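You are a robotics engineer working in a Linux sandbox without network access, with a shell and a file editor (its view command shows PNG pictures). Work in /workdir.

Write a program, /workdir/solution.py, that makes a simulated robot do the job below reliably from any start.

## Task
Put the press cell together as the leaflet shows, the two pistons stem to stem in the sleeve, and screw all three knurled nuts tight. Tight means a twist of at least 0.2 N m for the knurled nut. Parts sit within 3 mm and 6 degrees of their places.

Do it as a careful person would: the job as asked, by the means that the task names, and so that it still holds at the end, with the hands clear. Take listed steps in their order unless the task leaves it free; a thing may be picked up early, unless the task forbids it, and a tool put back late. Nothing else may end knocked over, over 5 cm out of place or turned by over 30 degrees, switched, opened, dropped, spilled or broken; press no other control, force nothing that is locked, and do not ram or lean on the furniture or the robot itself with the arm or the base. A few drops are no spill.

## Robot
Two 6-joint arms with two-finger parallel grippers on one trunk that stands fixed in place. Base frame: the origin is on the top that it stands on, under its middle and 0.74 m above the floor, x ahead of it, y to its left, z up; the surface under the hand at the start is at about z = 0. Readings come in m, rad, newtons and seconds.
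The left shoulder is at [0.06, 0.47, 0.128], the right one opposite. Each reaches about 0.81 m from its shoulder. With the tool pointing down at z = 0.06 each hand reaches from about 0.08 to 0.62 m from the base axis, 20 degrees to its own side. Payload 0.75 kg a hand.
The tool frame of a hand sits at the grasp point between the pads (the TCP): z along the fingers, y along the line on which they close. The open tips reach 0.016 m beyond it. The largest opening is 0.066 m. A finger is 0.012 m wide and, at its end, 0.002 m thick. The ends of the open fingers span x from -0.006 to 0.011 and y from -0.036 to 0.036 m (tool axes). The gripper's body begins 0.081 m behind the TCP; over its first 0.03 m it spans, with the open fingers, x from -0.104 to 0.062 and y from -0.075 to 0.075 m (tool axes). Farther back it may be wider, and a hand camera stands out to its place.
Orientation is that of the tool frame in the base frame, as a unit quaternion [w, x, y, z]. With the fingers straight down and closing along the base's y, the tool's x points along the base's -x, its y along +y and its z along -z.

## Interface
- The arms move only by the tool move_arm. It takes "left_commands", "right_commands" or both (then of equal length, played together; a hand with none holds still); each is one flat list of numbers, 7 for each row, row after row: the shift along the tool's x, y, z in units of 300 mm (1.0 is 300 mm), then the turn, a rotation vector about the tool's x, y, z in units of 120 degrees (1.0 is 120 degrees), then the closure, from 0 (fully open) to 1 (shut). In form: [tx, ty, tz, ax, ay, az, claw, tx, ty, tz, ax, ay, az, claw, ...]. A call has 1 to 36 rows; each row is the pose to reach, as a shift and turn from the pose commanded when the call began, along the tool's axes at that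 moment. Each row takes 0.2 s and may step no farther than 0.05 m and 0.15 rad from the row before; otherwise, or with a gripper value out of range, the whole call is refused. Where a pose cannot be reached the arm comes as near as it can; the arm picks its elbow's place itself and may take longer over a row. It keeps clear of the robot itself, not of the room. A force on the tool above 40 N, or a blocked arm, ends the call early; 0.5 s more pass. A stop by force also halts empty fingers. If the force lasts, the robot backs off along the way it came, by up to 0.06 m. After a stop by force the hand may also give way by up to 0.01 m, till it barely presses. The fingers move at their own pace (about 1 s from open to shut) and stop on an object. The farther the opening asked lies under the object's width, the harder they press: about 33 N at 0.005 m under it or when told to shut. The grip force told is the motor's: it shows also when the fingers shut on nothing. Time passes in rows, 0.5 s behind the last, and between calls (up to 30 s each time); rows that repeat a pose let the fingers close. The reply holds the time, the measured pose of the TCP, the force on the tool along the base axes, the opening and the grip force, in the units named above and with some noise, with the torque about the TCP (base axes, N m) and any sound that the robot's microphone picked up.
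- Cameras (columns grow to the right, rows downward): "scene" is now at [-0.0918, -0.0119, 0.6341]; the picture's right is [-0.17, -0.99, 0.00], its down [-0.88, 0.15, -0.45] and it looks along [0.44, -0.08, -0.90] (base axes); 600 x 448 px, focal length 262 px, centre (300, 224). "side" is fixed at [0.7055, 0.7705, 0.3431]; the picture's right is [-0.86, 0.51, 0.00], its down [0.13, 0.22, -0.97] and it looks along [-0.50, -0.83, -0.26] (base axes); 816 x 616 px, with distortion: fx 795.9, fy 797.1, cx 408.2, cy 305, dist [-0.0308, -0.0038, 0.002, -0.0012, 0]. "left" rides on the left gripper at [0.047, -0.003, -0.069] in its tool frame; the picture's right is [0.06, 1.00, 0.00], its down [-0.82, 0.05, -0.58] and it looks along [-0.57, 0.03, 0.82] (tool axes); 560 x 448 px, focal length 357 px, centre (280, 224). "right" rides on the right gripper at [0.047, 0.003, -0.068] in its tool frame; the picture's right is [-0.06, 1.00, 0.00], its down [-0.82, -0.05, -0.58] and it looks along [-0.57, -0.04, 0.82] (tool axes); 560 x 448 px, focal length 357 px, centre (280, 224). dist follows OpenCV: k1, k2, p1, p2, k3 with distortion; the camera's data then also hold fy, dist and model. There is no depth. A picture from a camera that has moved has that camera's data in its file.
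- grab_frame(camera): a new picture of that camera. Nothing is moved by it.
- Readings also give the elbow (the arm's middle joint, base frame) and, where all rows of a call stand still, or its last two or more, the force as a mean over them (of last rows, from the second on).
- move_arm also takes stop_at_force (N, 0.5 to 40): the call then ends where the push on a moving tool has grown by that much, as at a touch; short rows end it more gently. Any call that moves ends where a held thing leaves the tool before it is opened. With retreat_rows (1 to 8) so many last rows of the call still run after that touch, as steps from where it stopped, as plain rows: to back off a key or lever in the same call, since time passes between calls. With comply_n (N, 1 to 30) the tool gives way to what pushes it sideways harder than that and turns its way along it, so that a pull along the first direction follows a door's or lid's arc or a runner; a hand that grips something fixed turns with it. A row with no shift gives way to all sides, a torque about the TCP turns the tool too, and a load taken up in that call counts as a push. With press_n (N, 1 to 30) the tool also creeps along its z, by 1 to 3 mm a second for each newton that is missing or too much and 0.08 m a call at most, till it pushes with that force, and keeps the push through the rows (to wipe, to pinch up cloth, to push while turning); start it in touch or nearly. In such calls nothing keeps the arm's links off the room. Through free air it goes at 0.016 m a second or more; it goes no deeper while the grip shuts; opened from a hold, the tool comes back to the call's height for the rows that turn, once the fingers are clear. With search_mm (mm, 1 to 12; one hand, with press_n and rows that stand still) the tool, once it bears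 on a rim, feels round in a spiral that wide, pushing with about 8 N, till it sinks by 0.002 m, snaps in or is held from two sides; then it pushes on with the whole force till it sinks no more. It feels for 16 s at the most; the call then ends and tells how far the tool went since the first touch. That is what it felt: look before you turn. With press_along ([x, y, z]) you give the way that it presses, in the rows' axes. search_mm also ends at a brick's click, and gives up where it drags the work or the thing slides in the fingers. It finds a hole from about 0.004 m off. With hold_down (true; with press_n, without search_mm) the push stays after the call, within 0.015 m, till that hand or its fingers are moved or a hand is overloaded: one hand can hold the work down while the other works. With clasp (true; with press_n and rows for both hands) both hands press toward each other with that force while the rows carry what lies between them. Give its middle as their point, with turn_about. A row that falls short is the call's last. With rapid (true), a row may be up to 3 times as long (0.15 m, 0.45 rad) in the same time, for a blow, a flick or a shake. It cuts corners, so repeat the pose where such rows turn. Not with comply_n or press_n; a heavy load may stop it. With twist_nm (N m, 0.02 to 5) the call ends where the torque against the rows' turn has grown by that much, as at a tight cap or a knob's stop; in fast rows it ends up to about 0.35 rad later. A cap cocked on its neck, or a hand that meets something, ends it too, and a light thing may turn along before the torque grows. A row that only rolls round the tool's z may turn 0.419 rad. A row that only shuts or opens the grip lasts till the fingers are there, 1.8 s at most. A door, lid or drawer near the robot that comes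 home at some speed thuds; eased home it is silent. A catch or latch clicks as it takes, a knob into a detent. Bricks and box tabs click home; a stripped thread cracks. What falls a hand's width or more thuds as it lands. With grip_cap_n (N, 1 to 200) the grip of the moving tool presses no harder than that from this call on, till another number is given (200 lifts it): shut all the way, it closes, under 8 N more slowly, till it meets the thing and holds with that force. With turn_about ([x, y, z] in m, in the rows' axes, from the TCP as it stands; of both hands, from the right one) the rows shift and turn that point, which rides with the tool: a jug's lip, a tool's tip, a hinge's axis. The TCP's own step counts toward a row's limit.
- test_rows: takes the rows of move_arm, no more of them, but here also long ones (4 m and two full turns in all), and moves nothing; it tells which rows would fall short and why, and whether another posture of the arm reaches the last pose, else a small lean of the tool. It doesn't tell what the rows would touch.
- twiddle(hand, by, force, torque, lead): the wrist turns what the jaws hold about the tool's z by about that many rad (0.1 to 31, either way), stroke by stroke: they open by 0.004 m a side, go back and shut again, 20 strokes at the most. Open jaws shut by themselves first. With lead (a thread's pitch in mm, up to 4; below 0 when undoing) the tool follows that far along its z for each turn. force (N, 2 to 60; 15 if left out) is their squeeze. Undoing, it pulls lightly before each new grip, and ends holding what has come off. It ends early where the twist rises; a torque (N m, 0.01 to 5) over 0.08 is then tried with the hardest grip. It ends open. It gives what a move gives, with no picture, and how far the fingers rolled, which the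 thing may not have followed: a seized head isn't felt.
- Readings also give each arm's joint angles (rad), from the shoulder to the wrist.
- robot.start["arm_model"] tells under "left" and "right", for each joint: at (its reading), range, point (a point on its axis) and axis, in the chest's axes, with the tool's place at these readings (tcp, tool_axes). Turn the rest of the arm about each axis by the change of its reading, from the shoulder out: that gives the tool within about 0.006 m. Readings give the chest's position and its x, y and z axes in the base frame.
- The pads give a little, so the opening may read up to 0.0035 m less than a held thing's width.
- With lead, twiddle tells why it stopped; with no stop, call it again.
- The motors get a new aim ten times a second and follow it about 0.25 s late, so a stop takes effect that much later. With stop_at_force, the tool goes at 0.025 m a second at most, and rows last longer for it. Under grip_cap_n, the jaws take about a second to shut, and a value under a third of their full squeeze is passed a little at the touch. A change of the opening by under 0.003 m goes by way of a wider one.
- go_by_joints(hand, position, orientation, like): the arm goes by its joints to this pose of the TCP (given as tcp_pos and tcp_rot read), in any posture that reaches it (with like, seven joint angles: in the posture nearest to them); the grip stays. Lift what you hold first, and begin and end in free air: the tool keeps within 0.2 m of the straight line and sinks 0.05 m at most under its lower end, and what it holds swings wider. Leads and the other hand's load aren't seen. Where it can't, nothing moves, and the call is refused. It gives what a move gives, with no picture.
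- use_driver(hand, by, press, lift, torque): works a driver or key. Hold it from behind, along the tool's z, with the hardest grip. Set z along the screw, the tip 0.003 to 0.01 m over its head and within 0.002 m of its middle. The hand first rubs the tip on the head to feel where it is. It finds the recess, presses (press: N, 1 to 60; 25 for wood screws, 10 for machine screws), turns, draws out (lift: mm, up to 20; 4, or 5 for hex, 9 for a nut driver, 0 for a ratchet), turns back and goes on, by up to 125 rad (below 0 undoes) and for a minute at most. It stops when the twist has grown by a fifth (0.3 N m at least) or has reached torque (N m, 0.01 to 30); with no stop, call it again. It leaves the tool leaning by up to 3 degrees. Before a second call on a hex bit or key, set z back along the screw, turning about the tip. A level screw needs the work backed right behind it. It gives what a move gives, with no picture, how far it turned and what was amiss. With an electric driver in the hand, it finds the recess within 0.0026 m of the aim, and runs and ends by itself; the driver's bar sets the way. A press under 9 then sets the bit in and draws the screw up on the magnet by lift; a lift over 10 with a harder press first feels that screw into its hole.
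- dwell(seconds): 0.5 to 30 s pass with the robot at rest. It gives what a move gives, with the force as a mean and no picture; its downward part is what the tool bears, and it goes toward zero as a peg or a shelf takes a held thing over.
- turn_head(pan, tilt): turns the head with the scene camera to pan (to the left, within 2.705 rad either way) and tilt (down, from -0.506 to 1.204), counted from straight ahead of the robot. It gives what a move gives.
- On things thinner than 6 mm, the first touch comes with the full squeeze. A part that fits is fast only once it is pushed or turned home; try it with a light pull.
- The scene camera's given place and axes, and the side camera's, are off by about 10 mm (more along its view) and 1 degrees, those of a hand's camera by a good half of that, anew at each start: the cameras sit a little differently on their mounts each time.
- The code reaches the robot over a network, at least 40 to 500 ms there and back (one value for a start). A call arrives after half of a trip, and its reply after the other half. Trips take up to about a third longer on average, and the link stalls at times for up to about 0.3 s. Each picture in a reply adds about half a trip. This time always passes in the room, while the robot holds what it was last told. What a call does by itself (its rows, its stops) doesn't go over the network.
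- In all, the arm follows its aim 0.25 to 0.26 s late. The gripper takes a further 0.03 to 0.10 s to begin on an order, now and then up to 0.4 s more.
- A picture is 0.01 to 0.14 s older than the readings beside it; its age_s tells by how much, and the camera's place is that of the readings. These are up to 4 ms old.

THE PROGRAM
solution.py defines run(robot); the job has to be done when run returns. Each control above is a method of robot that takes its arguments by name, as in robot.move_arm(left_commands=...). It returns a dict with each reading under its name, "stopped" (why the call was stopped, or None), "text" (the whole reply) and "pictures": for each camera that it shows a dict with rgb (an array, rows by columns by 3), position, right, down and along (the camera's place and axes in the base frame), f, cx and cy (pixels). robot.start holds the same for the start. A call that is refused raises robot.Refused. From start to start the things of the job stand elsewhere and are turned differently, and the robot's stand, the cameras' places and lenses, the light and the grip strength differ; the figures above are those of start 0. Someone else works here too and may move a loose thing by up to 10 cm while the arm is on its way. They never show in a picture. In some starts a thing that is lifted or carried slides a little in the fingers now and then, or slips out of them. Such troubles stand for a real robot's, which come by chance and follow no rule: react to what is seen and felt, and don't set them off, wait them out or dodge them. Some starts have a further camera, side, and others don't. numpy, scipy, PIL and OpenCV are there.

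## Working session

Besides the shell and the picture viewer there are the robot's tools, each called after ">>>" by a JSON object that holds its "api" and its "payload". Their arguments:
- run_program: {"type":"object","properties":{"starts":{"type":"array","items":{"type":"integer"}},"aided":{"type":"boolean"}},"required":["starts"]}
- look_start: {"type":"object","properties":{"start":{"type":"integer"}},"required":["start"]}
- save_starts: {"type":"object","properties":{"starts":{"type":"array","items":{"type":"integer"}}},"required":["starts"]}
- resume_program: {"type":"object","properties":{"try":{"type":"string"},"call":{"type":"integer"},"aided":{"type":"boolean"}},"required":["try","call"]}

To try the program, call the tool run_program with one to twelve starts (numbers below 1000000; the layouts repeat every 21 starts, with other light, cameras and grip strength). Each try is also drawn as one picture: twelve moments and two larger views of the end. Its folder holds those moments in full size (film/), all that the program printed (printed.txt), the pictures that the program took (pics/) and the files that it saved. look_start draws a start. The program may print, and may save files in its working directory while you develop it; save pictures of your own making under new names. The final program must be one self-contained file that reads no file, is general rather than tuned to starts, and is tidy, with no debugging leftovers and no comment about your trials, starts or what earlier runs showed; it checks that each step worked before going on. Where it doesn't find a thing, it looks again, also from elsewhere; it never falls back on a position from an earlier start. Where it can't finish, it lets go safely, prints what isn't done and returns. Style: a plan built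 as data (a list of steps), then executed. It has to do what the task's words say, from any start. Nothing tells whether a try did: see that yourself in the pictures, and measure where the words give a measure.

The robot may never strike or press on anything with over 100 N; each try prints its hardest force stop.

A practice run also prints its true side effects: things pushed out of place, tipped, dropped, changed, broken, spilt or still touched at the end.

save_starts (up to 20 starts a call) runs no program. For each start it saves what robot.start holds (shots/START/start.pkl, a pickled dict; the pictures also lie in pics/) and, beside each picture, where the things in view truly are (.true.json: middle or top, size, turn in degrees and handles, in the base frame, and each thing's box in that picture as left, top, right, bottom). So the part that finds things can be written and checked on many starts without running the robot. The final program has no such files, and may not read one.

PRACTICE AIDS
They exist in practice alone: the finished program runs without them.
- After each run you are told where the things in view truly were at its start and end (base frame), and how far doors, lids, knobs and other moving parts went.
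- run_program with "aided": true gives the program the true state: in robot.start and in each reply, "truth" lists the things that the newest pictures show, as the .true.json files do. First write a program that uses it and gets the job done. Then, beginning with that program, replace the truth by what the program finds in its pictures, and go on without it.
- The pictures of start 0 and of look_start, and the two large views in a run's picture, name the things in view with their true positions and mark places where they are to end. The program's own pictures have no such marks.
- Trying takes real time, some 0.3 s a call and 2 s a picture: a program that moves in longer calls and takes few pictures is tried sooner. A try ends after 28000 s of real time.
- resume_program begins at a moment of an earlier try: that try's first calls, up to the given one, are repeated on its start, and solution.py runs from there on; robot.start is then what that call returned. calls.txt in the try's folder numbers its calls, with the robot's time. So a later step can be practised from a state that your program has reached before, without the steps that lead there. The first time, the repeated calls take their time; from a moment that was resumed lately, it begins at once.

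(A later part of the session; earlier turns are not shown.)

```bash
cd /workdir && cat src/30_room.py src/50_calib.py src/60_arm.py
```

```text
# ---------------------------------------------------------------- obstacles and ways round them

MAST = np.array([0.0, 0.0, 0.08]), np.array([-0.165, 0.0, 0.67])
FIXTURES = [(0, 0, 0.052, 0, 0.066), (0, 0, 0.037, 0, 0.102), (-0.15, 0, 0.11, 0.59, 0.76)] + [
    (x, y, r, 0, top) for y in (-0.47, 0.47)                    # upright drums: x, y, radius, foot, top
    for x, r, top in ((0.06, 0.11, 0.008), (0.06, 0.072, 0.085), (0.06, 0.055, 0.18),
                      (-0.03, 0.055, 0.065), (-0.09, 0.06, 0.065))]
BARRED = [(0, 0, 0.058, 0, 0.066)] + [                          # where the robot itself lets no hand go
    (x, y, r, 0, top) for y in (-0.47, 0.47)
    for x, r, top in ((0.06, 0.114, 0.1), (0.06, 0.08, 0.14), (0.06, 0.055, 0.22), (-0.05, 0.08, 0.105))]
LEAFLET_HALF_WIDTH, LEAFLET_DEPTH, LEAFLET_HEIGHT, LEAFLET_SLOPE = 0.21, 0.193, 0.265, 62 * DEG
AMPLE = 12 * MM                                                 # a gap that needs no second thought
BENT = 0.2                                                      # rad by which a wrist is safely off straight


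def rod_distance(points, a, b):
    share = ((points - a) * (b - a)).sum(-1, keepdims=True) / ((b - a)**2).sum(-1, keepdims=True)
    return norm(points - a - np.clip(share, 0, 1) * (b - a), axis=-1)


def drum_distance(points, drums):
    """Distance from points (..., 3) to drums (..., 5)."""
    out = np.sqrt((points[..., 0] - drums[..., 0])**2 + (points[..., 1] - drums[..., 1])**2) - drums[..., 2]
    over = np.maximum(points[..., 2] - drums[..., 4], drums[..., 3] - points[..., 2])
    return np.sqrt(np.maximum(out, 0)**2 + np.maximum(over, 0)**2) + np.minimum(np.maximum(out, over), 0)


def leaflet_distance(points, leaflet):
    """Distance to the leaflet's stand; its frame is at the middle of the lower edge, y to the back."""
    if leaflet is None:
        return np.full(points.shape[:-1], np.inf)
    x, y, z = np.moveaxis(apply(inv(leaflet), points), -1, 0)
    faces = np.stack([np.abs(x) - LEAFLET_HALF_WIDTH, y - LEAFLET_DEPTH,
                      np.maximum(z * np.cos(LEAFLET_SLOPE) - y * np.sin(LEAFLET_SLOPE),
                                 z - LEAFLET_HEIGHT)])
    return norm(np.maximum(faces, 0), axis=0) + np.minimum(faces.max(0), 0)


def stages(a, b):
    """The postures by which an arm goes from a to b: the wrist passes through straight on its own."""
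    if a[4] * b[4] > 0 and abs(a[4]) > BENT / 2:
        return [b]
    if abs(a[4]) < BENT:
        return [np.r_[a[:4], BENT * np.sign(b[4]), a[5]], b]
    at = a + (b - a) * a[4] / (a[4] - b[4])
    return [np.r_[at[:4], BENT * np.sign(end[4]), at[5]] for end in (a, b)] + [b]


class Room:
    """What one arm has to keep clear of."""

    def __init__(self, build, drums, leaflet, leaflet_margin, other_chain):
        self.build, self.leaflet, self.leaflet_margin = build, leaflet, leaflet_margin
        self.drums = np.array(FIXTURES + drums)
        self.wide_drums = np.array(FIXTURES + BARRED + drums)
        self.tall_drums = np.array([drum for drum in FIXTURES[:3] + drums if drum[4] > 0.06])
        points, _, T = other_chain
        self.rods = [(*MAST, 0.03), (points[0], points[2], 0.08), (points[2], points[3], 0.07),
                     (points[3], point(T, [0, 0, -0.07]), 0.13)]

    def robot_distance(self, points):
        gaps = [rod_distance(points, a, b) - r for a, b, r in self.rods]
        return np.min([*gaps, leaflet_distance(points, self.leaflet) - self.leaflet_margin], 0)

    def link_gap(self, q):
        """Least gap (m) of the links, of the hand to its own arm and of the wrist to the waist's axis."""
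        points, axes, T = self.build.chain(q)
        root, elbow, wrist = (points[..., k, None, :] for k in (0, 2, 3))
        upper, fore = np.linspace(0.45, 1, 5)[:, None], np.linspace(0.14, 1, 7)[:, None]
        centres = np.concatenate([root + upper * (elbow - root), elbow + fore * (wrist - elbow)], -2)
        radii = np.r_[[0.06] * 5, [0.045] * 7]
        behind_mast = np.maximum(centres[..., 0] + 0.15, -self.build.sign * centres[..., 1])
        gaps = [self.robot_distance(centres), centres[..., 2] - 0.02, behind_mast,
                drum_distance(centres[..., None, :], self.tall_drums).min(-1)]
        hand = apply(T, HAND_BALLS[:-2, :3])
        own = np.minimum(rod_distance(hand, root, elbow) - 0.04, rod_distance(hand, elbow, wrist) - 0.03)
        ahead = ((wrist - root)[..., 0, :] * np.cross(axes[..., 1, :], UP)).sum(-1)
        return np.min([(np.min(gaps, 0) - radii).min(-1), (own - HAND_BALLS[:-2, 3]).min(-1), ahead - 0.06], 0)

    def ball_gap(self, T, balls, floor=0.0):
        """Least gap of balls (x, y, z, radius) that ride with the tool at poses T."""
        centres = apply(T, balls[:, :3])
        gaps = [self.robot_distance(centres), centres[..., 2] - floor,
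                drum_distance(centres[..., None, :], self.wide_drums).min(-1)]
        return (np.min(gaps, 0) - balls[:, 3]).min(-1)

    def hand_gap(self, T, width):
        """The gap of the hand's true outline at each pose T, up to AMPLE; the finger ends get 4 mm more."""
        patches, centres, radii = hand_patches(round(width, 3))
        grace = 4 * MM * (patches[..., 2] > 0)
        drums = self.drums[drum_distance(T[:, None, :3, 3], self.drums).min(0) < 0.17]
        centres, gaps = apply(T, centres), np.minimum(AMPLE, self.ball_gap(T, HAND_BALLS[-2:]))
        i, j, k = np.nonzero(drum_distance(centres[..., None, :], drums) - radii[:, None] < AMPLE)
        np.minimum.at(gaps, i, (drum_distance(apply(T[i], patches[j]), drums[k, None]) + grace[j]).min(1))
        i, j = np.nonzero(np.minimum(self.robot_distance(centres), centres[..., 2]) - radii < AMPLE)
        points = apply(T[i], patches[j])
        np.minimum.at(gaps, i, (np.minimum(self.robot_distance(points), points[..., 2]) + grace[j]).min(1))
        return gaps

    def barred(self, q, width):
        """Whether the robot, which goes by its readings, would keep the hand from one of these postures."""
        patches, centres, radii = hand_patches(round(width, 3))
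        T, drums = Build(self.build.side).tool(q), np.array(BARRED)
        i, j, k = np.nonzero(drum_distance(apply(T, centres)[..., None, :], drums) < radii[:, None] + 3 * MM)
        return (drum_distance(apply(T[i], patches[j]), drums[k, None]) < 3 * MM).any()

    def way(self, start, goal, balls):
        """Joint postures from start to goal whose straight connections are clear, or None."""
        def gap(q):
            return np.minimum(self.link_gap(q), self.ball_gap(self.build.tool(q), balls, floor=0.03))

        def clear(a, b):
            stops = [a, *stages(a, b)]
            q = np.vstack([np.linspace(u, v, int(np.abs((v - u) * lever).sum() / 0.015) + 2)
                           for u, v in zip(stops, stops[1:])])
            return (gap(q) >= needed(q)).all()

        def needed(q):                      # near either end, no more room than that end has
            away = norm((q[:, None] - ends) * lever, axis=-1)
            return np.minimum(0.02, (end_gaps - 0.003 + slope * away).min(-1))

        lever = np.array([0.5, 0.5, 0.4, 0.2, 0.2, 0.1])
        ends = np.array([start, goal])
        end_gaps, slope = gap(ends), 0.25
        if clear(start, goal):
            return [start, *stages(start, goal)]
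        for spread, slope in ((0.12, 0.25), (0.3, 0.25), (0.2, 0.08), (0.7, 0.08), (0.3, 0.02)):
            share = np.clip(DICE.uniform(-0.3, 1.3, (150, 1)) + DICE.normal(0, spread, (150, 6)), 0, 1)
            nodes = start + share * (goal - start) + spread * DICE.normal(
                [0, -1, -1, 0, 1, 0], [0.5, 1.5, 1.5, 0.5, 1.5, 0.5], (150, 6))
            nodes = np.vstack([ends, nodes[(gap(nodes) >= needed(nodes)) & comfortable(nodes)]])
            length = norm((nodes[:, None] - nodes) * lever, axis=-1) + 0.03
            cost, before = np.full(length.shape, np.inf), {0: None}
            cost[0, 1:] = length[0, 1:]
            for _ in range(1200):
                i, j = np.unravel_index(np.argmin(cost + 1.5 * length[1]), cost.shape)
                so_far, cost[i, j] = cost[i, j], np.inf
                if np.isinf(so_far):
                    break
                if not clear(nodes[i], nodes[j]):
                    continue
                before[j] = i
                if j == 1:
                    route = []
                    while j:
                        route, j = stages(nodes[before[j]], nodes[j]) + route, before[j]
                    return [start, *route]
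                cost[j] = so_far + length[j]
                cost[:, list(before)] = np.inf
        return None



# ---------------------------------------------------------------- where a hand truly is

class Calibration:
    """An arm's true geometry, learnt from views of the base and of its own fingers.

    The unknowns are the camera's seat on the hand (6), the joints' zeros (6) and the height and
    tilt of the arm's foot (3).
    """

    SPREAD = np.r_[np.array([5, 5, 10]) * MM, np.array([0.6] * 3 + [0.7, 0.5, 0.5, 2.5, 1.6, 1.5]) * DEG,
                   1 * MM, 0.4 * DEG, 0.4 * DEG]
    NOISE = np.r_[[0.3 * MM] * 3, [0.1 * DEG] * 3]

    def __init__(self, side, told_mount):
        self.side, self.told_mount = side, told_mount
        self.build, self.mount = Build(side), told_mount
        self.fingers = None                     # tool pose in the camera's frame, and its weight
        self.views = []                         # joint readings, base pose in the camera's frame, weight

    def whitener(self, fit, noise):
        scatter = np.linalg.inv(fit.weight + np.eye(6)) + np.diag(np.square(noise))
        return np.linalg.cholesky(np.linalg.inv(scatter)).T

    def see_fingers(self, frames):
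        """Find the open fingers, which stay dark and in place while the rest of the view changes."""
        mean = np.mean([frame['rgb'] for frame in frames], 0)
        bright = cv2.threshold((16 * np.sqrt(mean.mean(2))).astype(np.uint8), 0, 255, cv2.THRESH_OTSU)[1]
        picture, shadow = (Picture({**frames[0], 'rgb': rgb}) for rgb in (mean, np.dstack([bright] * 3)))
        tool = pose(turn(1, np.pi))
        picture.camera = shadow.camera = tool @ self.told_mount
        starts = [start for dz in range(-24, 25, 6)
                  for start in shadow.search(FINGER_EDGES, [shifted(tool, dz * MM * UP)], 18 * MM, count=1)]
        rough = max((shadow.fit(FINGER_EDGES, tool, self.SPREAD[:6], widths=(10, 7, 4, 2.5, 1.5), start=start)
                     for start in starts), key=SCORE)
        fit = picture.fit(FINGER_EDGES, tool, self.SPREAD[:6], start=rough.pose)
        if fit.score > 0.8:
            self.fingers = inv(picture.camera) @ fit.pose, self.whitener(fit, self.NOISE / 2)

    def see_base(self, q, picture, fit):
        self.views.append((q, inv(picture.camera) @ fit.pose, self.whitener(fit, self.NOISE)))

    def solve(self, base):
        """Fit the unknowns to all views; the base's pose and each view's miss in standard deviations."""
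        q, seen, whiten = (np.array(column) for column in zip(*self.views))

        def unpack(x):
            x = x * np.r_[self.SPREAD, 0.05, 0.05, 1.0]
            return (Build(self.side, Build(self.side).root @ from_six(np.r_[0, 0, x[12:15], 0]), x[6:12]),
                    shifted(self.told_mount, x[:3]) @ pose(rotmat(x[3:6])),
                    shifted(base, [*x[15:17], 0]) @ pose(turn(2, x[17])))

        def misses(x):
            build, mount, at = unpack(x)
            rows = [(whiten @ to_six(inv(build.tool(q) @ mount @ seen) @ at)[..., None]).ravel(), x]
            if self.fingers:
                rows.append(self.fingers[1] @ to_six(inv(mount @ self.fingers[0])))
            return np.concatenate(rows)

        result = least_squares(misses, np.zeros(18), loss='soft_l1', f_scale=2.0, ftol=1e-5)
        self.build, self.mount, base = unpack(result.x)
        return base, norm(result.fun[:6 * len(q)].reshape(-1, 6), axis=1)


# ---------------------------------------------------------------- moving an arm

SAG = np.array([0, 3.1, 1.5, 9.5, 7.5, 10]) * 1e-3          # rad that a joint gives to 1 N m
STICK = np.array([3.8, 9, 8.5, 3.8, 3.8, 3.8]) * 1e-3       # rad by which friction holds a joint back
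STICK_UNDER_LOAD = np.array([0, 1.45, 0, 0, 0, 0]) * 1e-3   # and more of it for each N m
PARKED = np.array([0.2, -0.6, 1.7, 0, 1.7, 0])


class Arm:
    """One arm, moved by joint postures and by true tool poses."""

    def __init__(self, robot, side):
        self.robot, self.side, self.told = robot, side, Build(side)
        self.read(robot.start)
        frame = robot.grab_frame(camera=side)['pictures'][side]
        self.calibration = Calibration(side, inv(self.told.tool(self.q)) @ Picture(frame).camera)
        self.aim = None                         # the posture last commanded
        self.opening = OPEN                     # the opening last commanded
        self.part = self.grip = None            # what is in the fingers, and how it was taken
        self.hold = None                        # its pose in the tool frame
        self.free_height = 0.0                  # the height from which the tool last went down to its work

    @property
    def build(self):
        return self.calibration.build

    @property
    def tool(self):
        return self.build.tool(self.q)

    def balls(self, width):
        """Balls (x, y, z, radius) in the tool frame that contain the hand and what it holds."""
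        balls = [HAND_BALLS, both_fingers(FINGER_BALLS, width)]
        if self.part:
            cloud = apply(self.hold, self.part.shape.cloud[::6])
            balls.append(np.c_[cloud, np.full(len(cloud), 5 * MM)])
        return np.vstack(balls)

    def read(self, reply):
        w, x, y, z = reply[f'{self.side}_tcp_rot']
        T = pose(Rotation.from_quat([x, y, z, w]).as_matrix(), reply[f'{self.side}_tcp_pos'])
        self.q = self.told.joints_near(T, np.delete(reply[f'{self.side}_joint angles'], 2))
        self.width = reply[f'{self.side}_grip_width']
        return reply

    def call(self, control, aim, may_stop=False, **arguments):
        """Make a call that is to end with this posture commanded, and check that it does."""
        self.aim = None
        try:
            reply = self.read(control(**arguments))
        except self.robot.Refused as refusal:
            raise Trouble(f'a move of the {self.side} arm was refused: {refusal}') from refusal
        if reply['stopped']:
            if not may_stop:
                raise Trouble(f"the {self.side} arm was {reply['stopped']}")
        elif 'out of reach' in reply['text'] or np.abs(self.q - aim).max() > 0.2:
            log('SHORT', [v for k, v in reply.items() if 'out of reach' in k], self.q * 100, aim * 100)  # dev
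            raise Trouble(f'the {self.side} arm did not get to the posture asked for')
        else:
            self.aim = aim
        return reply

    def order(self, q, step=0.0):
        """The posture to command so that the joints, coming by this step, end at q."""
        load = self.told.weight_torques(q)
        return q - SAG * load + (STICK + STICK_UNDER_LOAD * np.abs(load)) * np.clip(step / 0.001, -1, 1)

    def step_to(self, q):
        """Go a short way by the joints, which also makes the command known again."""
        aim = self.order(q)
        T = self.told.tool(aim)
        x, y, z, w = Rotation.from_matrix(T[:3, :3]).as_quat()
        self.call(self.robot.go_by_joints, aim, hand=self.side, position=T[:3, 3].tolist(),
                  orientation=[w, x, y, z], like=np.insert(aim, 2, 0).tolist())

    def play(self, postures, opening=None, **options):
        """Send postures as rows; the reply of the last call."""
        if self.aim is None:
            self.step_to(self.q)
        if opening is not None:
            self.opening = opening
        for some in np.split(np.array(postures), range(36, len(postures), 36)):
            moves = to_six(inv(self.told.tool(self.aim)) @ self.told.tool(some))
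            rows = np.c_[moves[:, :3] / 0.3, moves[:, 3:] / (120 * DEG), np.full(len(some), 1 - self.opening / OPEN)]
            reply = self.call(self.robot.move_arm, some[-1], 'twist_nm' in options,
                              **{f'{self.side}_commands': rows.ravel().tolist()}, **options)
            if reply['stopped']:
                break
        return reply

    def follow(self, way, opening=None):
        """Go briskly through joint postures."""
        postures = [way[0]]
        for a, b in zip(way, way[1:]):
            if a[4] * b[4] < 0 or abs(a[4]) < BENT / 2:         # rows lose their way at a straight wrist
                self.play(self.order(np.array(postures)), opening)
                self.step_to(b)
                postures = [b]
            else:
                T = self.told.tool(np.linspace(a, b, 21))
                pace = norm(to_six(inv(T[:-1]) @ T[1:]).reshape(-1, 2, 3), axis=2).max(0) * 20
                rows = int(max(pace[0] / 0.04, pace[1] / 0.13, np.abs(b - a).max() / 0.2)) + 1
                postures += list(np.linspace(a, b, rows + 1)[1:])
        orders = self.order(np.array(postures))
        self.play([*orders, *[self.order(way[-1], way[-1] - way[-2])] * 2, orders[-1]], opening)

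    def glide(self, *goals, stride=12 * MM, swivel=0.09, **options):
        """Take the tool along straight lines through true poses, by stride (m) and swivel (rad) a row."""
        postures, T = [self.q], self.tool
        for goal in goals:
            move = to_six(inv(T) @ goal)
            rows = int(max(norm(move[:3]) / stride, norm(move[3:]) / swivel)) + 1
            for k in range(rows):
                postures.append(self.build.joints_near(T @ from_six(move * (k + 1) / rows), postures[-1]))
            T = goal
        steps = np.diff(postures, axis=0)
        if joint_room(np.array(postures[1:])).min() < 0 or np.abs(steps).max() > 0.5:
            raise Trouble(f'the {self.side} arm cannot follow a straight line here')
        orders = self.order(np.array(postures[1:]), steps * 2)
        return self.play([*orders, orders[-1], orders[-1], self.order(postures[-1])], **options)

    def settle(self, goal, about=TIP, within=(0.4 * MM, 1.0 * MM), tries=3):
        """Nudge the fewest joints that bring a point of the tool to where it is at the goal pose."""
        weight = 1 / np.array([within[0], within[0], within[1], 0.01, 0.01, 0.015])
        for _ in range(tries):
            points, axes, T = self.build.chain(self.q)
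            miss = np.r_[point(goal, about) - point(T, about), rotvec(goal[:3, :3] @ T[:3, :3].T)] * weight
            if norm(miss) < 1.5:
                break
            effect = np.c_[np.cross(axes, point(T, about) - points), axes].T * weight[:, None]
            options = []
            for used in itertools.product((0, 1), repeat=6):
                J = effect * used
                step = np.linalg.solve(J.T @ J + 100 * np.eye(6), J.T @ miss)
                scatter = J * np.array([1, 2.5, 1.5, 1.5, 1.5, 1.5]) * 1e-3
                options.append((norm(J @ step - miss)**2 + (scatter**2).sum(), step))
            step = min(options, key=lambda option: option[0])[1]
            if not step.any():
                break
            self.play([self.order(self.q + step, step)] * 3 + [self.order(self.q + step)])

    def rise(self):
        """Go straight up towards free air, as far as the arm can."""
        for height in np.arange(self.free_height - self.tool[2, 3], 5 * MM, -5 * MM):
            goal = shifted(self.tool, height * UP)
            if comfortable(self.build.joints_near(goal, self.q), 0.0):
                self.glide(goal, stride=20 * MM)
                break

    def ease(self):
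        """Stop pushing against what the hand touches."""
        self.play([self.order(self.q)] * 2)

    def fingers(self, opening):
        self.play([self.order(self.q) if self.aim is None else self.aim], opening)

    def look(self):
        """A picture of the hand's camera with its true pose, the fingers left out."""
        self.frame = self.robot.grab_frame(camera=self.side)['pictures'][self.side]
        return self.picture(self.frame, self.q)

    def picture(self, frame, q):
        picture, T = Picture(frame), self.build.tool(q)
        picture.camera = T @ self.calibration.mount
        for finger in np.split(both_fingers(FINGER, self.width), 2):
            picture.cover(apply(T, finger))
        return picture
```

```bash
cd /workdir && cat src/65_grips.py src/70_bench.py src/75_routes.py
```

```text
# ---------------------------------------------------------------- ways to hold the parts

Grip = namedtuple('Grip', 'hold width cost')    # hold: the part's pose in the tool frame
Reach = namedtuple('Reach', 'cost tool q')      # a tool pose, and the arm's posture there

# Where the fingers can take a round part, in mm: the height of the end they come over, whether that
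# is its upper end, how far they reach past it and the width there.
ZONES = {
    'cup': [(12, True, 7.5, 40), (0, False, 8, 40)],
    'piston': [(36, True, 15, 12), (14, True, 7.5, 30), (0, False, 11, 30), (36, True, 10.5, 12)],
    'sleeve': [(40, True, 15, 24)],
    'jacket': [(30, True, 15, 38)],
    'nut': [(18, True, 12, 25), (6, False, 10, 25)],
}
LEANS = (0, 10, 20, 30, 40, 50, 55, 60, 65, -15, -25, -30, -35, -40)    # degrees; above 0 the camera is beneath


def leaning(lean, reach, tip=TIP):
    """The tool pose whose finger ends reach that far under the origin, pointing down and along x."""
    slant = np.sin(lean)
    at = [slant * max(5 * MM, reach / 2), 0, 5 * MM * abs(slant) - reach]
    return pose(turn(1, np.pi - lean), at) @ pose(p=-tip)


def grips_for(kind):
    if kind == 'plate':
        return [Grip(inv(pose(turn(2, way * np.pi / 2), [0, 31 * MM, 12 * MM]) @ leaning(lean * DEG, 9 * MM)),
                     22 * MM, abs(lean) / 20) for lean in (0, 20, -20, 40) for way in (1, -1)]
    deepest = max(reach for _, _, reach, _ in ZONES[kind])
    tip = TIP * UP if kind == 'nut' else TIP    # a nut goes on the wrist's own axis
    grips = [Grip(inv(pose(turn(1, 0 if upper else np.pi), z * MM * UP) @ leaning(lean * DEG, reach * MM, tip)),
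                  width * MM, abs(lean) / 40 + (deepest - reach) / 5)
             for z, upper, reach, width in ZONES[kind] for lean in LEANS]
    if kind != 'piston':                        # lying against something, it can still be taken by its two ends
        shape = SHAPES[kind]
        flank = pose(np.roll(np.eye(3), 1, 0), [shape.radius, 0, shape.height / 2])
        grips += [Grip(inv(flank @ pose(turn(2, way)) @ leaning(0.0, 11 * MM)), shape.height, 2.0)
                  for way in (0, np.pi)]
    return grips


GRIPS = {kind: grips_for(kind) for kind in SHAPES}
STAND_OFF = pose(p=[0, 0, -55 * MM])            # from a grasp back to where the hand looks first
GATE = 0.14                                     # a part this high is clear of the posts
SPARE = 16 * MM                                 # how much wider than a part the fingers open


def tightness(gap):
    return np.where(gap > 3 * MM, 20 * MM / np.maximum(gap, MM), np.inf)


def turnable(room, T, q, grip):
    """Whether a hand may pass through these poses and postures while it turns a nut."""
    free = comfortable(q, 0.04) & (np.abs(q[:, 5]) < 2.9) & (q[:, 2] > 0.5)
    if free.any():
        free[free] = (room.link_gap(q[free]) > 6 * MM) & (room.hand_gap(T[free], grip.width + SPARE / 2) > 2 * MM)
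    return free


def sweeps(room, T, q, grip):
    """For each of a ring of tool poses round a stud, the longest stroke (rad) that passes through it."""
    breaks = ~turnable(room, T, q, grip) | ~(np.abs(q - np.roll(q, 1, 0)).max(1) < 0.5)
    arc = np.cumsum(breaks) % max(1, breaks.sum())
    return np.bincount(arc)[arc] * 2 * np.pi / len(T)


def best_reach(room, kind, at, grip, in_cell=False, near=None):
    """The best way for an arm to have a part at this pose in this grip, or None."""
    T = at @ symmetries(kind) @ inv(grip.hold)
    T = T[(T[:, 2, 2] < -0.35) & (np.abs(T[:, 2, 1]) < 0.09)]
    if not len(T):
        return None
    if in_cell:
        path = np.array([shifted(T, up * UP) for up in np.linspace(0, GATE - lowest(kind, at), 9)])
    else:
        path = np.array([T, T @ pose(p=STAND_OFF[:3, 3] / 2), T @ STAND_OFF, shifted(T, 45 * MM * UP)])
    q = np.concatenate([room.build.joints(path, branch) for branch in (1, -1)], 1)
    path = np.concatenate([path, path], 1)
    fine = (comfortable(q, 0.06) & (np.abs(q - q[0]).max(-1) < 1.0)).all(0)
    if not fine.any():
        return None
    costs = np.zeros(fine.sum())
    if kind == 'nut' and in_cell:               # long strokes of the wrist alone are best
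        strokes = np.concatenate([sweeps(room, T, ring, grip) for ring in np.split(q[0], 2)])[fine]
        costs += np.where(strokes > 0.9, 100 / strokes, np.inf) + 100 * grip.cost
    q, path = q[:, fine], path[:, fine]
    links = room.link_gap(q).min(0)
    costs += (0.3 * np.abs(q[0, :, 3]) + 0.1 * np.abs(q[0, :, 5]) + 0.25 / np.abs(q[..., 4]).min(0)
              + 0.3 / (q[..., 2].min(0) - 0.2) + np.maximum(0.03 - links, 0) / 0.01)
    if near is not None:
        costs += np.minimum(3 * np.abs(q[0] - near).max(1), 2)
    width = grip.width + (SPARE / 2 if in_cell else SPARE)
    bounds = costs + tightness(room.hand_gap(path[0], width)) + np.where(links > 8 * MM, 0, np.inf)
    best = Reach(np.inf, None, None)
    for k in np.argsort(bounds):
        if bounds[k] >= best.cost:
            break
        cost = costs[k] + tightness(min(room.hand_gap(path[:, k], each).min() for each in (width, grip.width)))
        if cost < best.cost and not room.barred(q[:, k], width):
            best = Reach(cost, path[0, k], q[0, k])
    return best if best.tool is not None else None


# ---------------------------------------------------------------- what is known of the bench

class Bench:
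    """The arms, the base, the parts and the leaflet, as last seen."""

    def __init__(self, robot):
        self.robot = robot
        self.arms = [Arm(robot, side) for side in SIDE]
        self.calibrated = False
        self.head_error = pose()                # the head camera's true pose in its told one
        self.base = self.leaflet = None
        self.leaflet_margin = 30 * MM
        self.table = None                       # outline (mm) of the area that is known to be table
        self.parts = []

    def in_cell(self, place):
        return norm(place[:2] - self.base[:2, 3]) < BASE.radius

    def lose(self, part):
        self.parts.remove(part)
        for arm in self.arms:
            if arm.part is part:
                arm.part = None

    def move_base(self, to):
        for part in self.parts:
            if part.seated:
                part.pose = to @ inv(self.base) @ part.pose
        self.base = to

    def room(self, arm, without=None, margin=0.0, alone=False):
        """The obstacles for an arm. With a margin, the base counts as one solid drum; alone, the other arm
        counts as parked."""
        drums = [drum for part in self.parts if part not in (without, arm.part)
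                 for drum in drums_round(part.shape, part.pose)]
        if self.base is not None:
            drums += [(*self.base[:2, 3], BASE.radius + margin, 0, BASE.height + margin)] if margin \
                else drums_round(BASE, self.base)
        other = self.arms[arm is self.arms[0]]
        return Room(arm.build, drums, self.leaflet, self.leaflet_margin,
                    other.build.chain(PARKED if alone else other.q))

    def travel(self, arm, goals, opening=None, margin=2 * MM):
        """Bring an arm through free air to the first of these postures that it can get to."""
        room, balls = self.room(arm, margin=margin), arm.balls(max(arm.width, opening or 0))
        way = next(filter(None, (room.way(arm.q, goal, balls) for goal in np.atleast_2d(goals))), None)
        if way is None:
            raise Trouble(f'no free way for the {arm.side} arm')
        arm.free_height = 0.0
        arm.follow(way, opening)
        arm.free_height = arm.tool[2, 3]

    def park(self, *arms):
        for arm in arms:
            if np.abs(arm.q - PARKED).max() > 0.1:
                self.travel(arm, PARKED)

    def clear_the_view(self):
        """Raise the hands over whatever stands on the table and park them, the outer one first."""
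        for arm in sorted(self.arms, key=lambda arm: -abs(arm.tool[1, 3])):
            arm.follow([arm.q, arm.q - (0, 0.25, 0, 0, 0, 0), PARKED], OPEN)

    def take_turn(self, arm):
        self.park(*(other for other in self.arms if other is not arm))

    def solids(self, but=None):
        """The things that may hide one another."""
        return [(part.shape, part.pose) for part in self.parts if part is not but] + [(BASE, self.base)]

    def cell(self):
        """The base with what is seated on it."""
        return Group([(BASE, pose())] + [(part.shape, inv(self.base) @ part.pose)
                                         for part in self.parts if part.seated])

    def free_spots(self, kind):
        """A few roomy places on the table, for the left arm, the right arm and both."""
        grid = np.stack(np.meshgrid(np.arange(0.1, 0.5, 0.02), np.arange(-0.5, 0.51, 0.02), [0.01]), -1).reshape(-1, 3)
        inside = np.array([cv2.pointPolygonTest(self.table, spot[:2] / MM, True) * MM for spot in grid])
        drums = np.array(FIXTURES + [(*self.base[:2, 3], BASE.radius + 0.04, 0, BASE.height)]
                         + [drum for part in self.parts for drum in drums_round(part.shape, part.pose)])
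        clear = np.min([drum_distance(grid[:, None], drums).min(1), inside + 0.03,
                        leaflet_distance(grid, self.leaflet) - 0.03], 0)
        wishes = np.array([(0.25, 0, 0), (0.3, 0.17, 0), (0.3, -0.17, 0), (0.42, 0.33, 0), (0.42, -0.33, 0)])
        best = np.unique((np.minimum(clear, 0.09) - 0.25 * norm(grid - wishes[:, None], axis=2)).argmax(1))
        return grid[best[clear[best] > SHAPES[kind].radius + 0.02]]

    def viewpoints(self, arm, target, slants, distances, margin=0.02):
        """Clear postures in which a hand's camera looks down at a place, within these slants and distances."""
        room = self.room(arm, margin=margin)
        angles = DICE.uniform([0, np.pi - slants[1], 0], [2 * np.pi, np.pi - slants[0], 2 * np.pi], (1500, 3))
        for stretch in (1.0, 1.25, 1.6):
            cameras = (pose(Rotation.from_euler('ZYZ', angles).as_matrix(), target)
                       @ pose(turn(0, -0.17), -DICE.uniform(distances[0], distances[1] * stretch, (1500, 1)) * UP))
            q = np.vstack([arm.build.joints(cameras @ inv(arm.calibration.mount), branch) for branch in (1, -1)])
            q = q[comfortable(q) & (np.abs(q[:, 3]) < 1.8) & (np.abs(q[:, 5]) < 2.2)]
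            q = q[np.minimum(room.link_gap(q), room.ball_gap(arm.build.tool(q), arm.balls(OPEN), 0.04)) > 0.025]
            if len(q) > 60:
                break
        return q

    def go_and_see(self, arm, target, near=None, slants=(25 * DEG, 45 * DEG)):
        """Bring a hand's camera to a free view of a place, in a posture near the given one; whether it can."""
        q = self.viewpoints(arm, target, slants, (0.15, 0.19))
        if not len(q):
            return False
        eyes = (arm.build.tool(q) @ arm.calibration.mount)[:, None, :3, 3]
        line = pose(p=target + (eyes - target) * np.linspace(0.25, 1, 25)[:, None])
        blocked = self.room(arm).ball_gap(line, np.array([[0, 0, 0, 0.015]])).min(1) < 0
        self.travel(arm, q[np.argsort(norm(q - (arm.q if near is None else near), axis=1) + 5 * blocked)[:3]], OPEN)
        return True

    def tour(self, arm, target, count):
        """Postures, as unlike as possible, from which a hand's camera sees a place."""
        q = self.viewpoints(arm, target, (0, 1.15), (0.17, 0.26))
        chosen = [arm.q]
        for _ in range(min(count, len(q))):
            chosen.append(q[np.argmax(norm((q[:, None] - chosen) * [3, 1, 1, 1, 1, 0.7], axis=2).min(1))])
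        return min(itertools.permutations(chosen[1:]),
                   key=lambda tour: np.abs(np.diff([arm.q, *tour], axis=0)).max(1).sum())

    def calibrate(self, arm):
        """Learn an arm's true geometry; where that arm sees the base."""
        calibration, base, shots = arm.calibration, self.base, []
        calibration.views.clear()

        def measure(frame, q, reach):
            picture = arm.picture(frame, q)
            turns = [0] if calibration.views else np.arange(-60, 60, 5) * DEG
            fit = max((picture.fit(BASE, start, [0.02] * 3 + [0.05] * 3,
                                   widths=(7, 5, 3, 2, 1.2, 0.8, 0.7)[0 if reach > 0.01 else 2:])
                       for start in picture.search(BASE, base @ pose(turn(2, turns)), reach, count=6)),
                      key=SCORE, default=Fit(base))
            log('base view %.2f' % fit.score, six(inv(base) @ fit.pose))  # dev
            if fit.score > 0.55:
                calibration.see_base(q, picture, fit)
            return fit.score > 0.55

        for goal in self.tour(arm, point(base, 0.06 * UP), 7):
            self.travel(arm, [goal, arm.q], OPEN, margin=0.02)
            arm.look()
            shots.append((arm.frame, arm.q))
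            if measure(*shots[-1], reach=0.06):
                base = calibration.solve(base)[0]
        calibration.see_fingers([frame for frame, _ in shots])
        if len(calibration.views) >= 3:
            base, rough = calibration.solve(base)[0], len(calibration.views)
            for shot in shots:
                measure(*shot, reach=0.008)
            del calibration.views[:rough]
        while len(calibration.views) >= 4:
            base, misses = calibration.solve(base)
            if misses.max() < 5:
                return base
            del calibration.views[np.argmax(misses)]
        raise Trouble(f'the {arm.side} camera does not show the base clearly')

    def calibrate_arms(self):
        """Calibrate both arms and bring them into one frame, midway between their own."""
        seen = []
        for arm in sorted(self.arms, key=lambda arm: norm(arm.build.root[:3, 3] - self.base[:3, 3])):
            self.take_turn(arm)
            self.base = self.calibrate(arm)
            seen.append((arm, self.base))
        apart = to_six(inv(seen[0][1]) @ seen[1][1])
        log('arms apart', six(from_six(apart)))  # dev
        if norm(apart[:3]) > 40 * MM or abs(apart[5]) > 5 * DEG:
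            raise Trouble('the two hands saw the base in different places')
        self.base, self.calibrated = seen[0][1] @ from_six(apart / 2), True
        for arm, base in seen:
            arm.build.root = self.base @ inv(base) @ arm.build.root


# ---------------------------------------------------------------- from the table to the seat

Leg = namedtuple('Leg', 'part arm grip rest')   # rest: where it is put down, or None for its seat
REGRASP_COST = 25
FAILURE_COST = 4                                # for each time that a grip much like it has failed


def alike(a, b):
    return a.width == b.width and norm(to_six(inv(a.hold) @ b.hold)[3:]) < 12 * DEG


def first_leg(bench, kind, seat, failed):
    """The first move on the best route of a part to its seat, by way of the table where it has to be
    turned over or passed to the other arm."""
    parts = [part for part in bench.parts if part.kind == kind and not part.seated]
    parts = [part for part in parts if bench.in_cell(part.middle)] or parts
    holds = list(itertools.product(bench.arms, GRIPS[kind]))

    def costs(at, part=None):
        rooms = {arm: bench.room(arm, without=part, alone=True) for arm in bench.arms}
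        reaches = [best_reach(rooms[arm], kind, at, grip, bench.in_cell(at[:3, 3])) for arm, grip in holds]
        return [reach.cost + grip.cost / 2 if reach else np.inf for reach, (_, grip) in zip(reaches, holds)]

    failures = np.array([sum(leg.arm is arm and alike(leg.grip, grip) for leg in failed) for arm, grip in holds])
    starts, rests = np.array([costs(part.pose, part) for part in parts]) + FAILURE_COST * failures**2, [None]
    stops, onward = np.array([costs(bench.base @ seat)]), np.zeros(1)
    if (starts + stops).min() > stops.min() + REGRASP_COST:
        for spot in bench.free_spots(kind):
            bearings = [heading(sign * (spot - arm.build.root[:3, 3])) for arm in bench.arms for sign in (1, -1)]
            rests += [resting(kind, spot, tilt, bearing) for tilt in TILTS[kind][:3]
                      for bearing in (bearings if tilt == 90 or kind == 'plate' else [0])]
        stops = np.vstack([stops, *(costs(rest) for rest in rests[1:])])
        between = (stops[:, None] + stops).min(2) + REGRASP_COST
        onward = np.r_[0, between[1:, 0]]
        for _ in range(3):
            onward = np.minimum(onward, (between + onward).min(1))
    totals = starts[:, None] + stops + onward[:, None]
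    if np.isinf(totals).all():
        raise Trouble(f'no arm can bring a {kind} to its seat')
    part, stop, hold = np.unravel_index(totals.argmin(), totals.shape)
    log('leg', kind, parts[part].middle * 1e3, holds[hold][0].side, 'grip', hold % len(GRIPS[kind]) // len(LEANS), LEANS[hold % len(GRIPS[kind]) % len(LEANS)], 'cost %.1f %.1f %.1f' % (starts[part, hold], stops[stop, hold], onward[stop]), rests[stop] if rests[stop] is None else (rests[stop][:3, 3] * 1e3, rests[stop][:3, 2]))  # dev
    return Leg(parts[part], *holds[hold], rests[stop])
```

```bash
cd /workdir && cat src/80_handling.py
```

```text
# ---------------------------------------------------------------- handling the parts

STAYS = np.array([1.2 * MM, 1.2 * MM, 0.8 * MM, 0.005, 0.005, 0.02])    # how far off a thing just seen may be
BASE_STAYS = np.array([0.8 * MM, 0.8 * MM, 0.7 * MM, 0.003, 0.003, 0.008])
BASE_NUDGED = np.array([3 * MM, 3 * MM, 0.7 * MM, 0.003, 0.003, 0.05])
HELD_FAST = np.array([0.6 * MM, 0.4 * MM, 0.6 * MM, 0.01, 0.012, 0.01])
HELD_LOOSELY = np.array([4 * MM, 0.5 * MM, 4 * MM, 0.02, 0.12, 0.02])
PADS = pose(p=TIP - 6 * MM * UP)


def sight(bench, arm, part, near=False):
    """Measure where a part stands, from close by or from a viewpoint."""
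    picture = arm.look()
    picture.solids = bench.solids(but=part)
    if near or bench.in_cell(part.middle):
        fit = picture.track(part.shape, part.pose, STAYS)
    else:
        upright = abs(part.pose[2, 2]) > 0.9 and part.kind != 'plate'
        turns = pose(turn(2, np.array([0] if upright else range(-20, 21, 4)) * DEG), part.middle)
        fit = picture.locate(part.shape, turns @ shifted(part.pose, -part.middle), 20 * MM, ON_TABLE)
    log('sight', part.kind, '%.2f' % fit.score, fit.points, (fit.pose[:3, 3] - part.pose[:3, 3]) * 1e3, Part(part.kind, fit.pose).middle * 1e3, true_of(part.kind, part.middle))  # dev
    if fit.score > SEEN:
        part.pose = right_way_up(picture, part.kind, fit.pose)
        if part.pose is not fit.pose:
            raise Trouble(f'the {part.kind} stands the other way up than it seemed')
    elif not near or (SEEN - fit.score) * len(picture.outline(part.shape, part.pose)[0]) > 8:
        bench.lose(part)
    if not near:
        take_stock(bench, picture)
    if part not in bench.parts:
        raise Trouble(f'the {part.kind} is not where it was seen last')


def check_grip(arm):
    if arm.width < 5 * MM:
        raise Trouble(f'the {arm.part.kind} is not in the fingers')


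def check_hold(bench, arm):
    """See how the part sits in the fingers; the picture."""
    check_grip(arm)
    picture, part = arm.look(), arm.part
    picture.solids = bench.solids(but=part)
    pads, expected = arm.tool @ PADS, arm.tool @ arm.hold
    fit = picture.track(part.shape, expected, HELD_FAST, pads)
    swung = pads @ pose(turn(1, np.arange(-15, 16, 3) * DEG)) @ inv(pads) @ expected
    slid = picture.best_fit(part.shape, expected, HELD_LOOSELY, pads,
                            picture.search(part.shape, swung, 10 * MM, pads[:3, [0, 2]].T, count=6))
    log('hold', part.kind, '%.2f' % fit.score, fit.points, six(inv(pads) @ fit.pose @ inv(expected) @ pads), 'loose %.2f' % slid.score, six(inv(pads) @ slid.pose @ inv(expected) @ pads), 'w %.1f' % (arm.width * 1e3))  # dev
    if slid.score > fit.score + 0.07:
        fit = slid
    if fit.score > SEEN:
        arm.hold = inv(arm.tool) @ fit.pose
    part.pose = arm.tool @ arm.hold
    log('    at', part.middle * 1e3, 'tilt %.1f' % (np.arccos(part.pose[2, 2]) / DEG), true_of(part.kind, part.middle))  # dev
    return picture


def check_base(bench, picture):
    """Measure the base once more, so that it and the hand are known in the same picture."""
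    picture.solids = [(part.shape, part.pose) for part in bench.parts if not part.seated]
    cell, base = bench.cell(), levelled(bench.base)
    fit = picture.best_fit(cell, base, BASE_STAYS, starts=[bench.base])
    log('    base %.2f' % fit.score, fit.points, six(pose(p=-bench.base[:3, 3]) @ fit.pose @ inv(bench.base) @ pose(p=bench.base[:3, 3])), fit.pose[:3, 3] * 1e3, true_of('press cell base', bench.base[:3, 3]))  # dev
    heights = picture.outline(cell, base)[0][:, 2]
    for good, degrees, reach in ((0.7, 8, 8 * MM), (SEEN + 0.05, 36, 35 * MM)):
        if fit.score < good and (heights < 20 * MM).any():      # the studs alone do not tell where it has gone
            turns = pose(turn(2, np.arange(-degrees, degrees + 1, 2) * DEG))
            moved = picture.locate(cell, base @ turns, reach, BASE_NUDGED)
            if merit(moved) > merit(fit) + 12 and moved.score > fit.score + 0.04:
                log('    base moved %.2f' % moved.score, moved.points, six(inv(base) @ moved.pose))  # dev
                fit = moved
    if fit.score > SEEN:
        bench.move_base(fit.pose)
    elif fit.score < SEEN - 0.12 and len(heights) > 150:
        raise Trouble('the base is not where it was seen last')


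def pick(bench, arm, part, grip):
    """Take a part from the table, or from where it sits amiss in the cell, and lift it."""
    in_cell = bench.in_cell(part.middle)
    opening = min(OPEN, grip.width + (SPARE / 2 if in_cell else SPARE))

    def grasp(near=None):
        reach = best_reach(bench.room(arm, without=part), part.kind, part.pose, grip, in_cell, near)
        if reach is None:
            raise Trouble(f'the {part.kind} cannot be gripped as planned')
        return reach

    def before(tool):
        return shifted(tool, (GATE - lowest(part.kind, part.pose)) * UP) if in_cell else tool @ STAND_OFF

    bench.take_turn(arm)
    reach = grasp()
    if not in_cell and bench.go_and_see(arm, part.middle, reach.q):
        sight(bench, arm, part)
        reach = grasp(reach.q)
    bench.travel(arm, arm.build.joints_near(before(reach.tool), reach.q), opening)
    was = part.middle
    if not in_cell:
        sight(bench, arm, part, near=True)
    tool = shifted(reach.tool, part.middle - was)
    arm.glide(before(tool), tool)
    arm.settle(tool, within=(0.6 * MM, 0.6 * MM))
    log('at grasp', (point(arm.tool, TIP) - point(tool, TIP)) * 1e3)  # dev
    sight(bench, arm, part, near=True)
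    held = inv(arm.tool) @ part.pose
    arm.fingers(0.0)
    if abs(arm.width - grip.width + 1.5 * MM) > 3.5 * MM:
        arm.fingers(opening)
        arm.glide(before(tool))
        part.doubtful = not in_cell
        raise Trouble(f'the fingers did not close on the {part.kind} as expected')
    arm.part, arm.hold, arm.grip = part, centred(part.kind, held, grip), grip
    if not part.threaded:
        arm.glide(shifted(arm.tool, (arm.free_height - tool[2, 3] if in_cell else 45 * MM) * UP), stride=20 * MM)
        check_hold(bench, arm)


def centred(kind, held, grip):
    """The pose in the tool frame that a part takes when the fingers close on it."""
    if kind == 'plate' or abs(grip.hold[1, 2]) > 0.9:           # held by flat faces
        moves = to_six(inv(PADS) @ held @ symmetries(kind) @ inv(grip.hold) @ PADS)
        move = moves[np.argmin(norm(moves[:, 3:], axis=1))]
        return PADS @ from_six(move * [1, 0, 1, 0, 1, 0]) @ inv(PADS) @ grip.hold
    axis = held[:3, 2] * [1, 0, 1]
    return pose(swing(held[:3, 2], axis / norm(axis)) @ held[:3, :3], held[:3, 3] * [1, 0, 1])


def bring(bench, arm, at, height, in_cell=False):
    """Carry the part to that height over a pose; the pose, turned as the hand will have it."""
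    reach = best_reach(bench.room(arm), arm.part.kind, at, arm.grip._replace(hold=arm.hold), in_cell, arm.q)
    if reach is None:
        raise Trouble(f'the {arm.part.kind} cannot be placed as it sits in the fingers')
    bench.travel(arm, arm.build.joints_near(shifted(reach.tool, height * UP), reach.q))
    return reach.tool @ arm.hold


def let_go(arm, spare):
    part, arm.part = arm.part, None
    part.pose = arm.tool @ arm.hold
    arm.ease()
    arm.fingers(min(OPEN, arm.grip.width + spare))


def put_down(bench, arm, rest):
    part, rest = arm.part, bring(bench, arm, rest, 45 * MM)
    check_hold(bench, arm)
    arm.glide(shifted(rest, 3 * MM * UP) @ inv(arm.hold))
    arm.settle(shifted(rest, -0.5 * MM * UP) @ inv(arm.hold), within=(3 * MM, 0.5 * MM), tries=2)
    log('put at', six(inv(rest) @ arm.tool @ arm.hold))  # dev
    let_go(arm, SPARE)
    part.pose = shifted(rest, (part.pose[:3, 3] - rest[:3, 3]) * [1, 1, 0])
    arm.look(); log('left at', part.middle * 1e3, true_of(part.kind, part.middle))  # dev
    arm.glide(arm.tool @ STAND_OFF, stride=15 * MM)
    arm.look(); log('left at', part.middle * 1e3, true_of(part.kind, part.middle))  # dev


class Seating:
    """A held part on its way down into its seat."""

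    def __init__(self, bench, arm, step):
        self.bench, self.arm, self.part = bench, arm, arm.part
        self.seat, self.entry, self.gate = step.seat, step.entry, GATE - lowest(step.kind, step.seat)

    @property
    def nose(self):
        """The middle of the end that goes in first, in the part's frame."""
        return point(inv(self.seat), [*self.seat[:2, 3], lowest(self.part.kind, self.seat)])

    def arrive(self):
        base = self.bench.base
        self.seat = inv(base) @ bring(self.bench, self.arm, base @ self.seat, self.gate, in_cell=True)
        self.measure()

    def measure(self):
        check_base(self.bench, check_hold(self.bench, self.arm))

    def above(self, height, spin=0.0):
        """The tool pose that has the part at this height over its seat, turned clockwise by spin."""
        return shifted(self.bench.base @ self.seat @ pose(turn(2, -spin)), height * UP) @ inv(self.arm.hold)

    def approach(self):
        self.arm.glide(self.above(self.gate), self.above(self.entry + 4 * MM))

    @property
    def offset(self):
        return point(self.arm.tool @ self.arm.hold, self.nose) - point(self.bench.base @ self.seat, self.nose)

    def line_up(self):
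        self.measure()
        self.arm.settle(self.above(self.entry + 2 * MM), point(self.arm.hold, self.nose), tries=4)
        log('settled', self.offset * 1e3)  # dev

    def lower(self, height, stride=3 * MM):
        self.arm.glide(self.above(height), stride=stride)
        log('pushed', '%.0f' % (height * 1e3), self.offset * 1e3, PX.last[f'{self.arm.side}_wrist_force'])  # dev
        return self.offset[2]

    def wiggle(self, height):
        """Push down while going round in a small circle."""
        self.arm.glide(*[shifted(self.above(height), r * MM * flat(k * np.pi / 4))
                         for k, r in enumerate([0.6] * 8 + [1.2] * 8 + [0])])
        log('wiggled', '%.0f' % (height * 1e3), self.offset * 1e3)  # dev
        return self.offset[2]

    def enter(self, depth):
        """Line the part up and push it that deep into its counterpart; whether it goes in."""
        self.line_up()
        enough = max(self.entry - 0.55 * depth, self.entry / 2)
        return self.lower(self.entry - depth, 2 * MM) < enough or self.wiggle(self.entry - depth) < enough


def insert(bench, arm, step):
    """Lower the held part into its seat, and let go once it has entered."""
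    seating = Seating(bench, arm, step)
    seating.arrive()
    seating.approach()
    for _ in range(3):
        if seating.enter(8 * MM):
            break
        arm.glide(seating.above(step.entry + 4 * MM))
    else:
        raise Trouble(f'the {step.kind} does not enter its seat')
    if step.entry > 8 * MM:
        seating.lower(-2 * MM)
    let_go(arm, SPARE / 2)
    arm.rise()


def check_seated(bench, arm, part, step):
    """Look from the side, and if in doubt from elsewhere too, whether a part sits in its seat."""
    amiss = Fit(None)
    for eye, slants in itertools.product(sorted(bench.arms, key=lambda a: a is not arm), ((50, 68), (25, 48))):
        bench.take_turn(eye)
        if not bench.go_and_see(eye, part.middle, slants=np.array(slants) * DEG):
            continue
        picture = eye.look()
        check_base(bench, picture)
        picture.solids = bench.solids(but=part)
        seat = bench.base @ step.seat
        middle = pose(p=Part(part.kind, seat).middle)
        home = picture.track(part.shape, seat, np.array([0.4 * MM] * 3 + [0.008] * 3), middle)
        free = picture.track(part.shape, seat, np.array([3 * MM] * 3 + [0.1, 0.1, 0.01]), middle)
        off = to_six(inv(middle) @ free.pose @ inv(seat) @ middle)
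        log('seated?', part.kind, '%.2f' % home.score, home.points, 'free %.2f' % free.score, six(from_six(off)), true_of(part.kind, part.middle), true_of('press cell base', part.middle))  # dev
        close = off[2] < 1.5 * MM and norm(off[:3]) < 3 * MM and norm(off[3:]) < 3.5 * DEG
        if home.score > max(SEEN, free.score - 0.04) or (free.score > SEEN and close):
            part.pose = right_way_up(picture, part.kind, seat)
            part.seated = part.pose is seat
            if not part.seated:
                raise Trouble(f'the {part.kind} sits the wrong way up')
            return
        amiss = max(amiss, free, key=SCORE)
    if amiss.score > SEEN:
        part.pose = amiss.pose
        raise Trouble(f'the {part.kind} sits askew or too high')
    bench.lose(part)
    raise Trouble(f'the {part.kind} is not to be seen in its seat')
```

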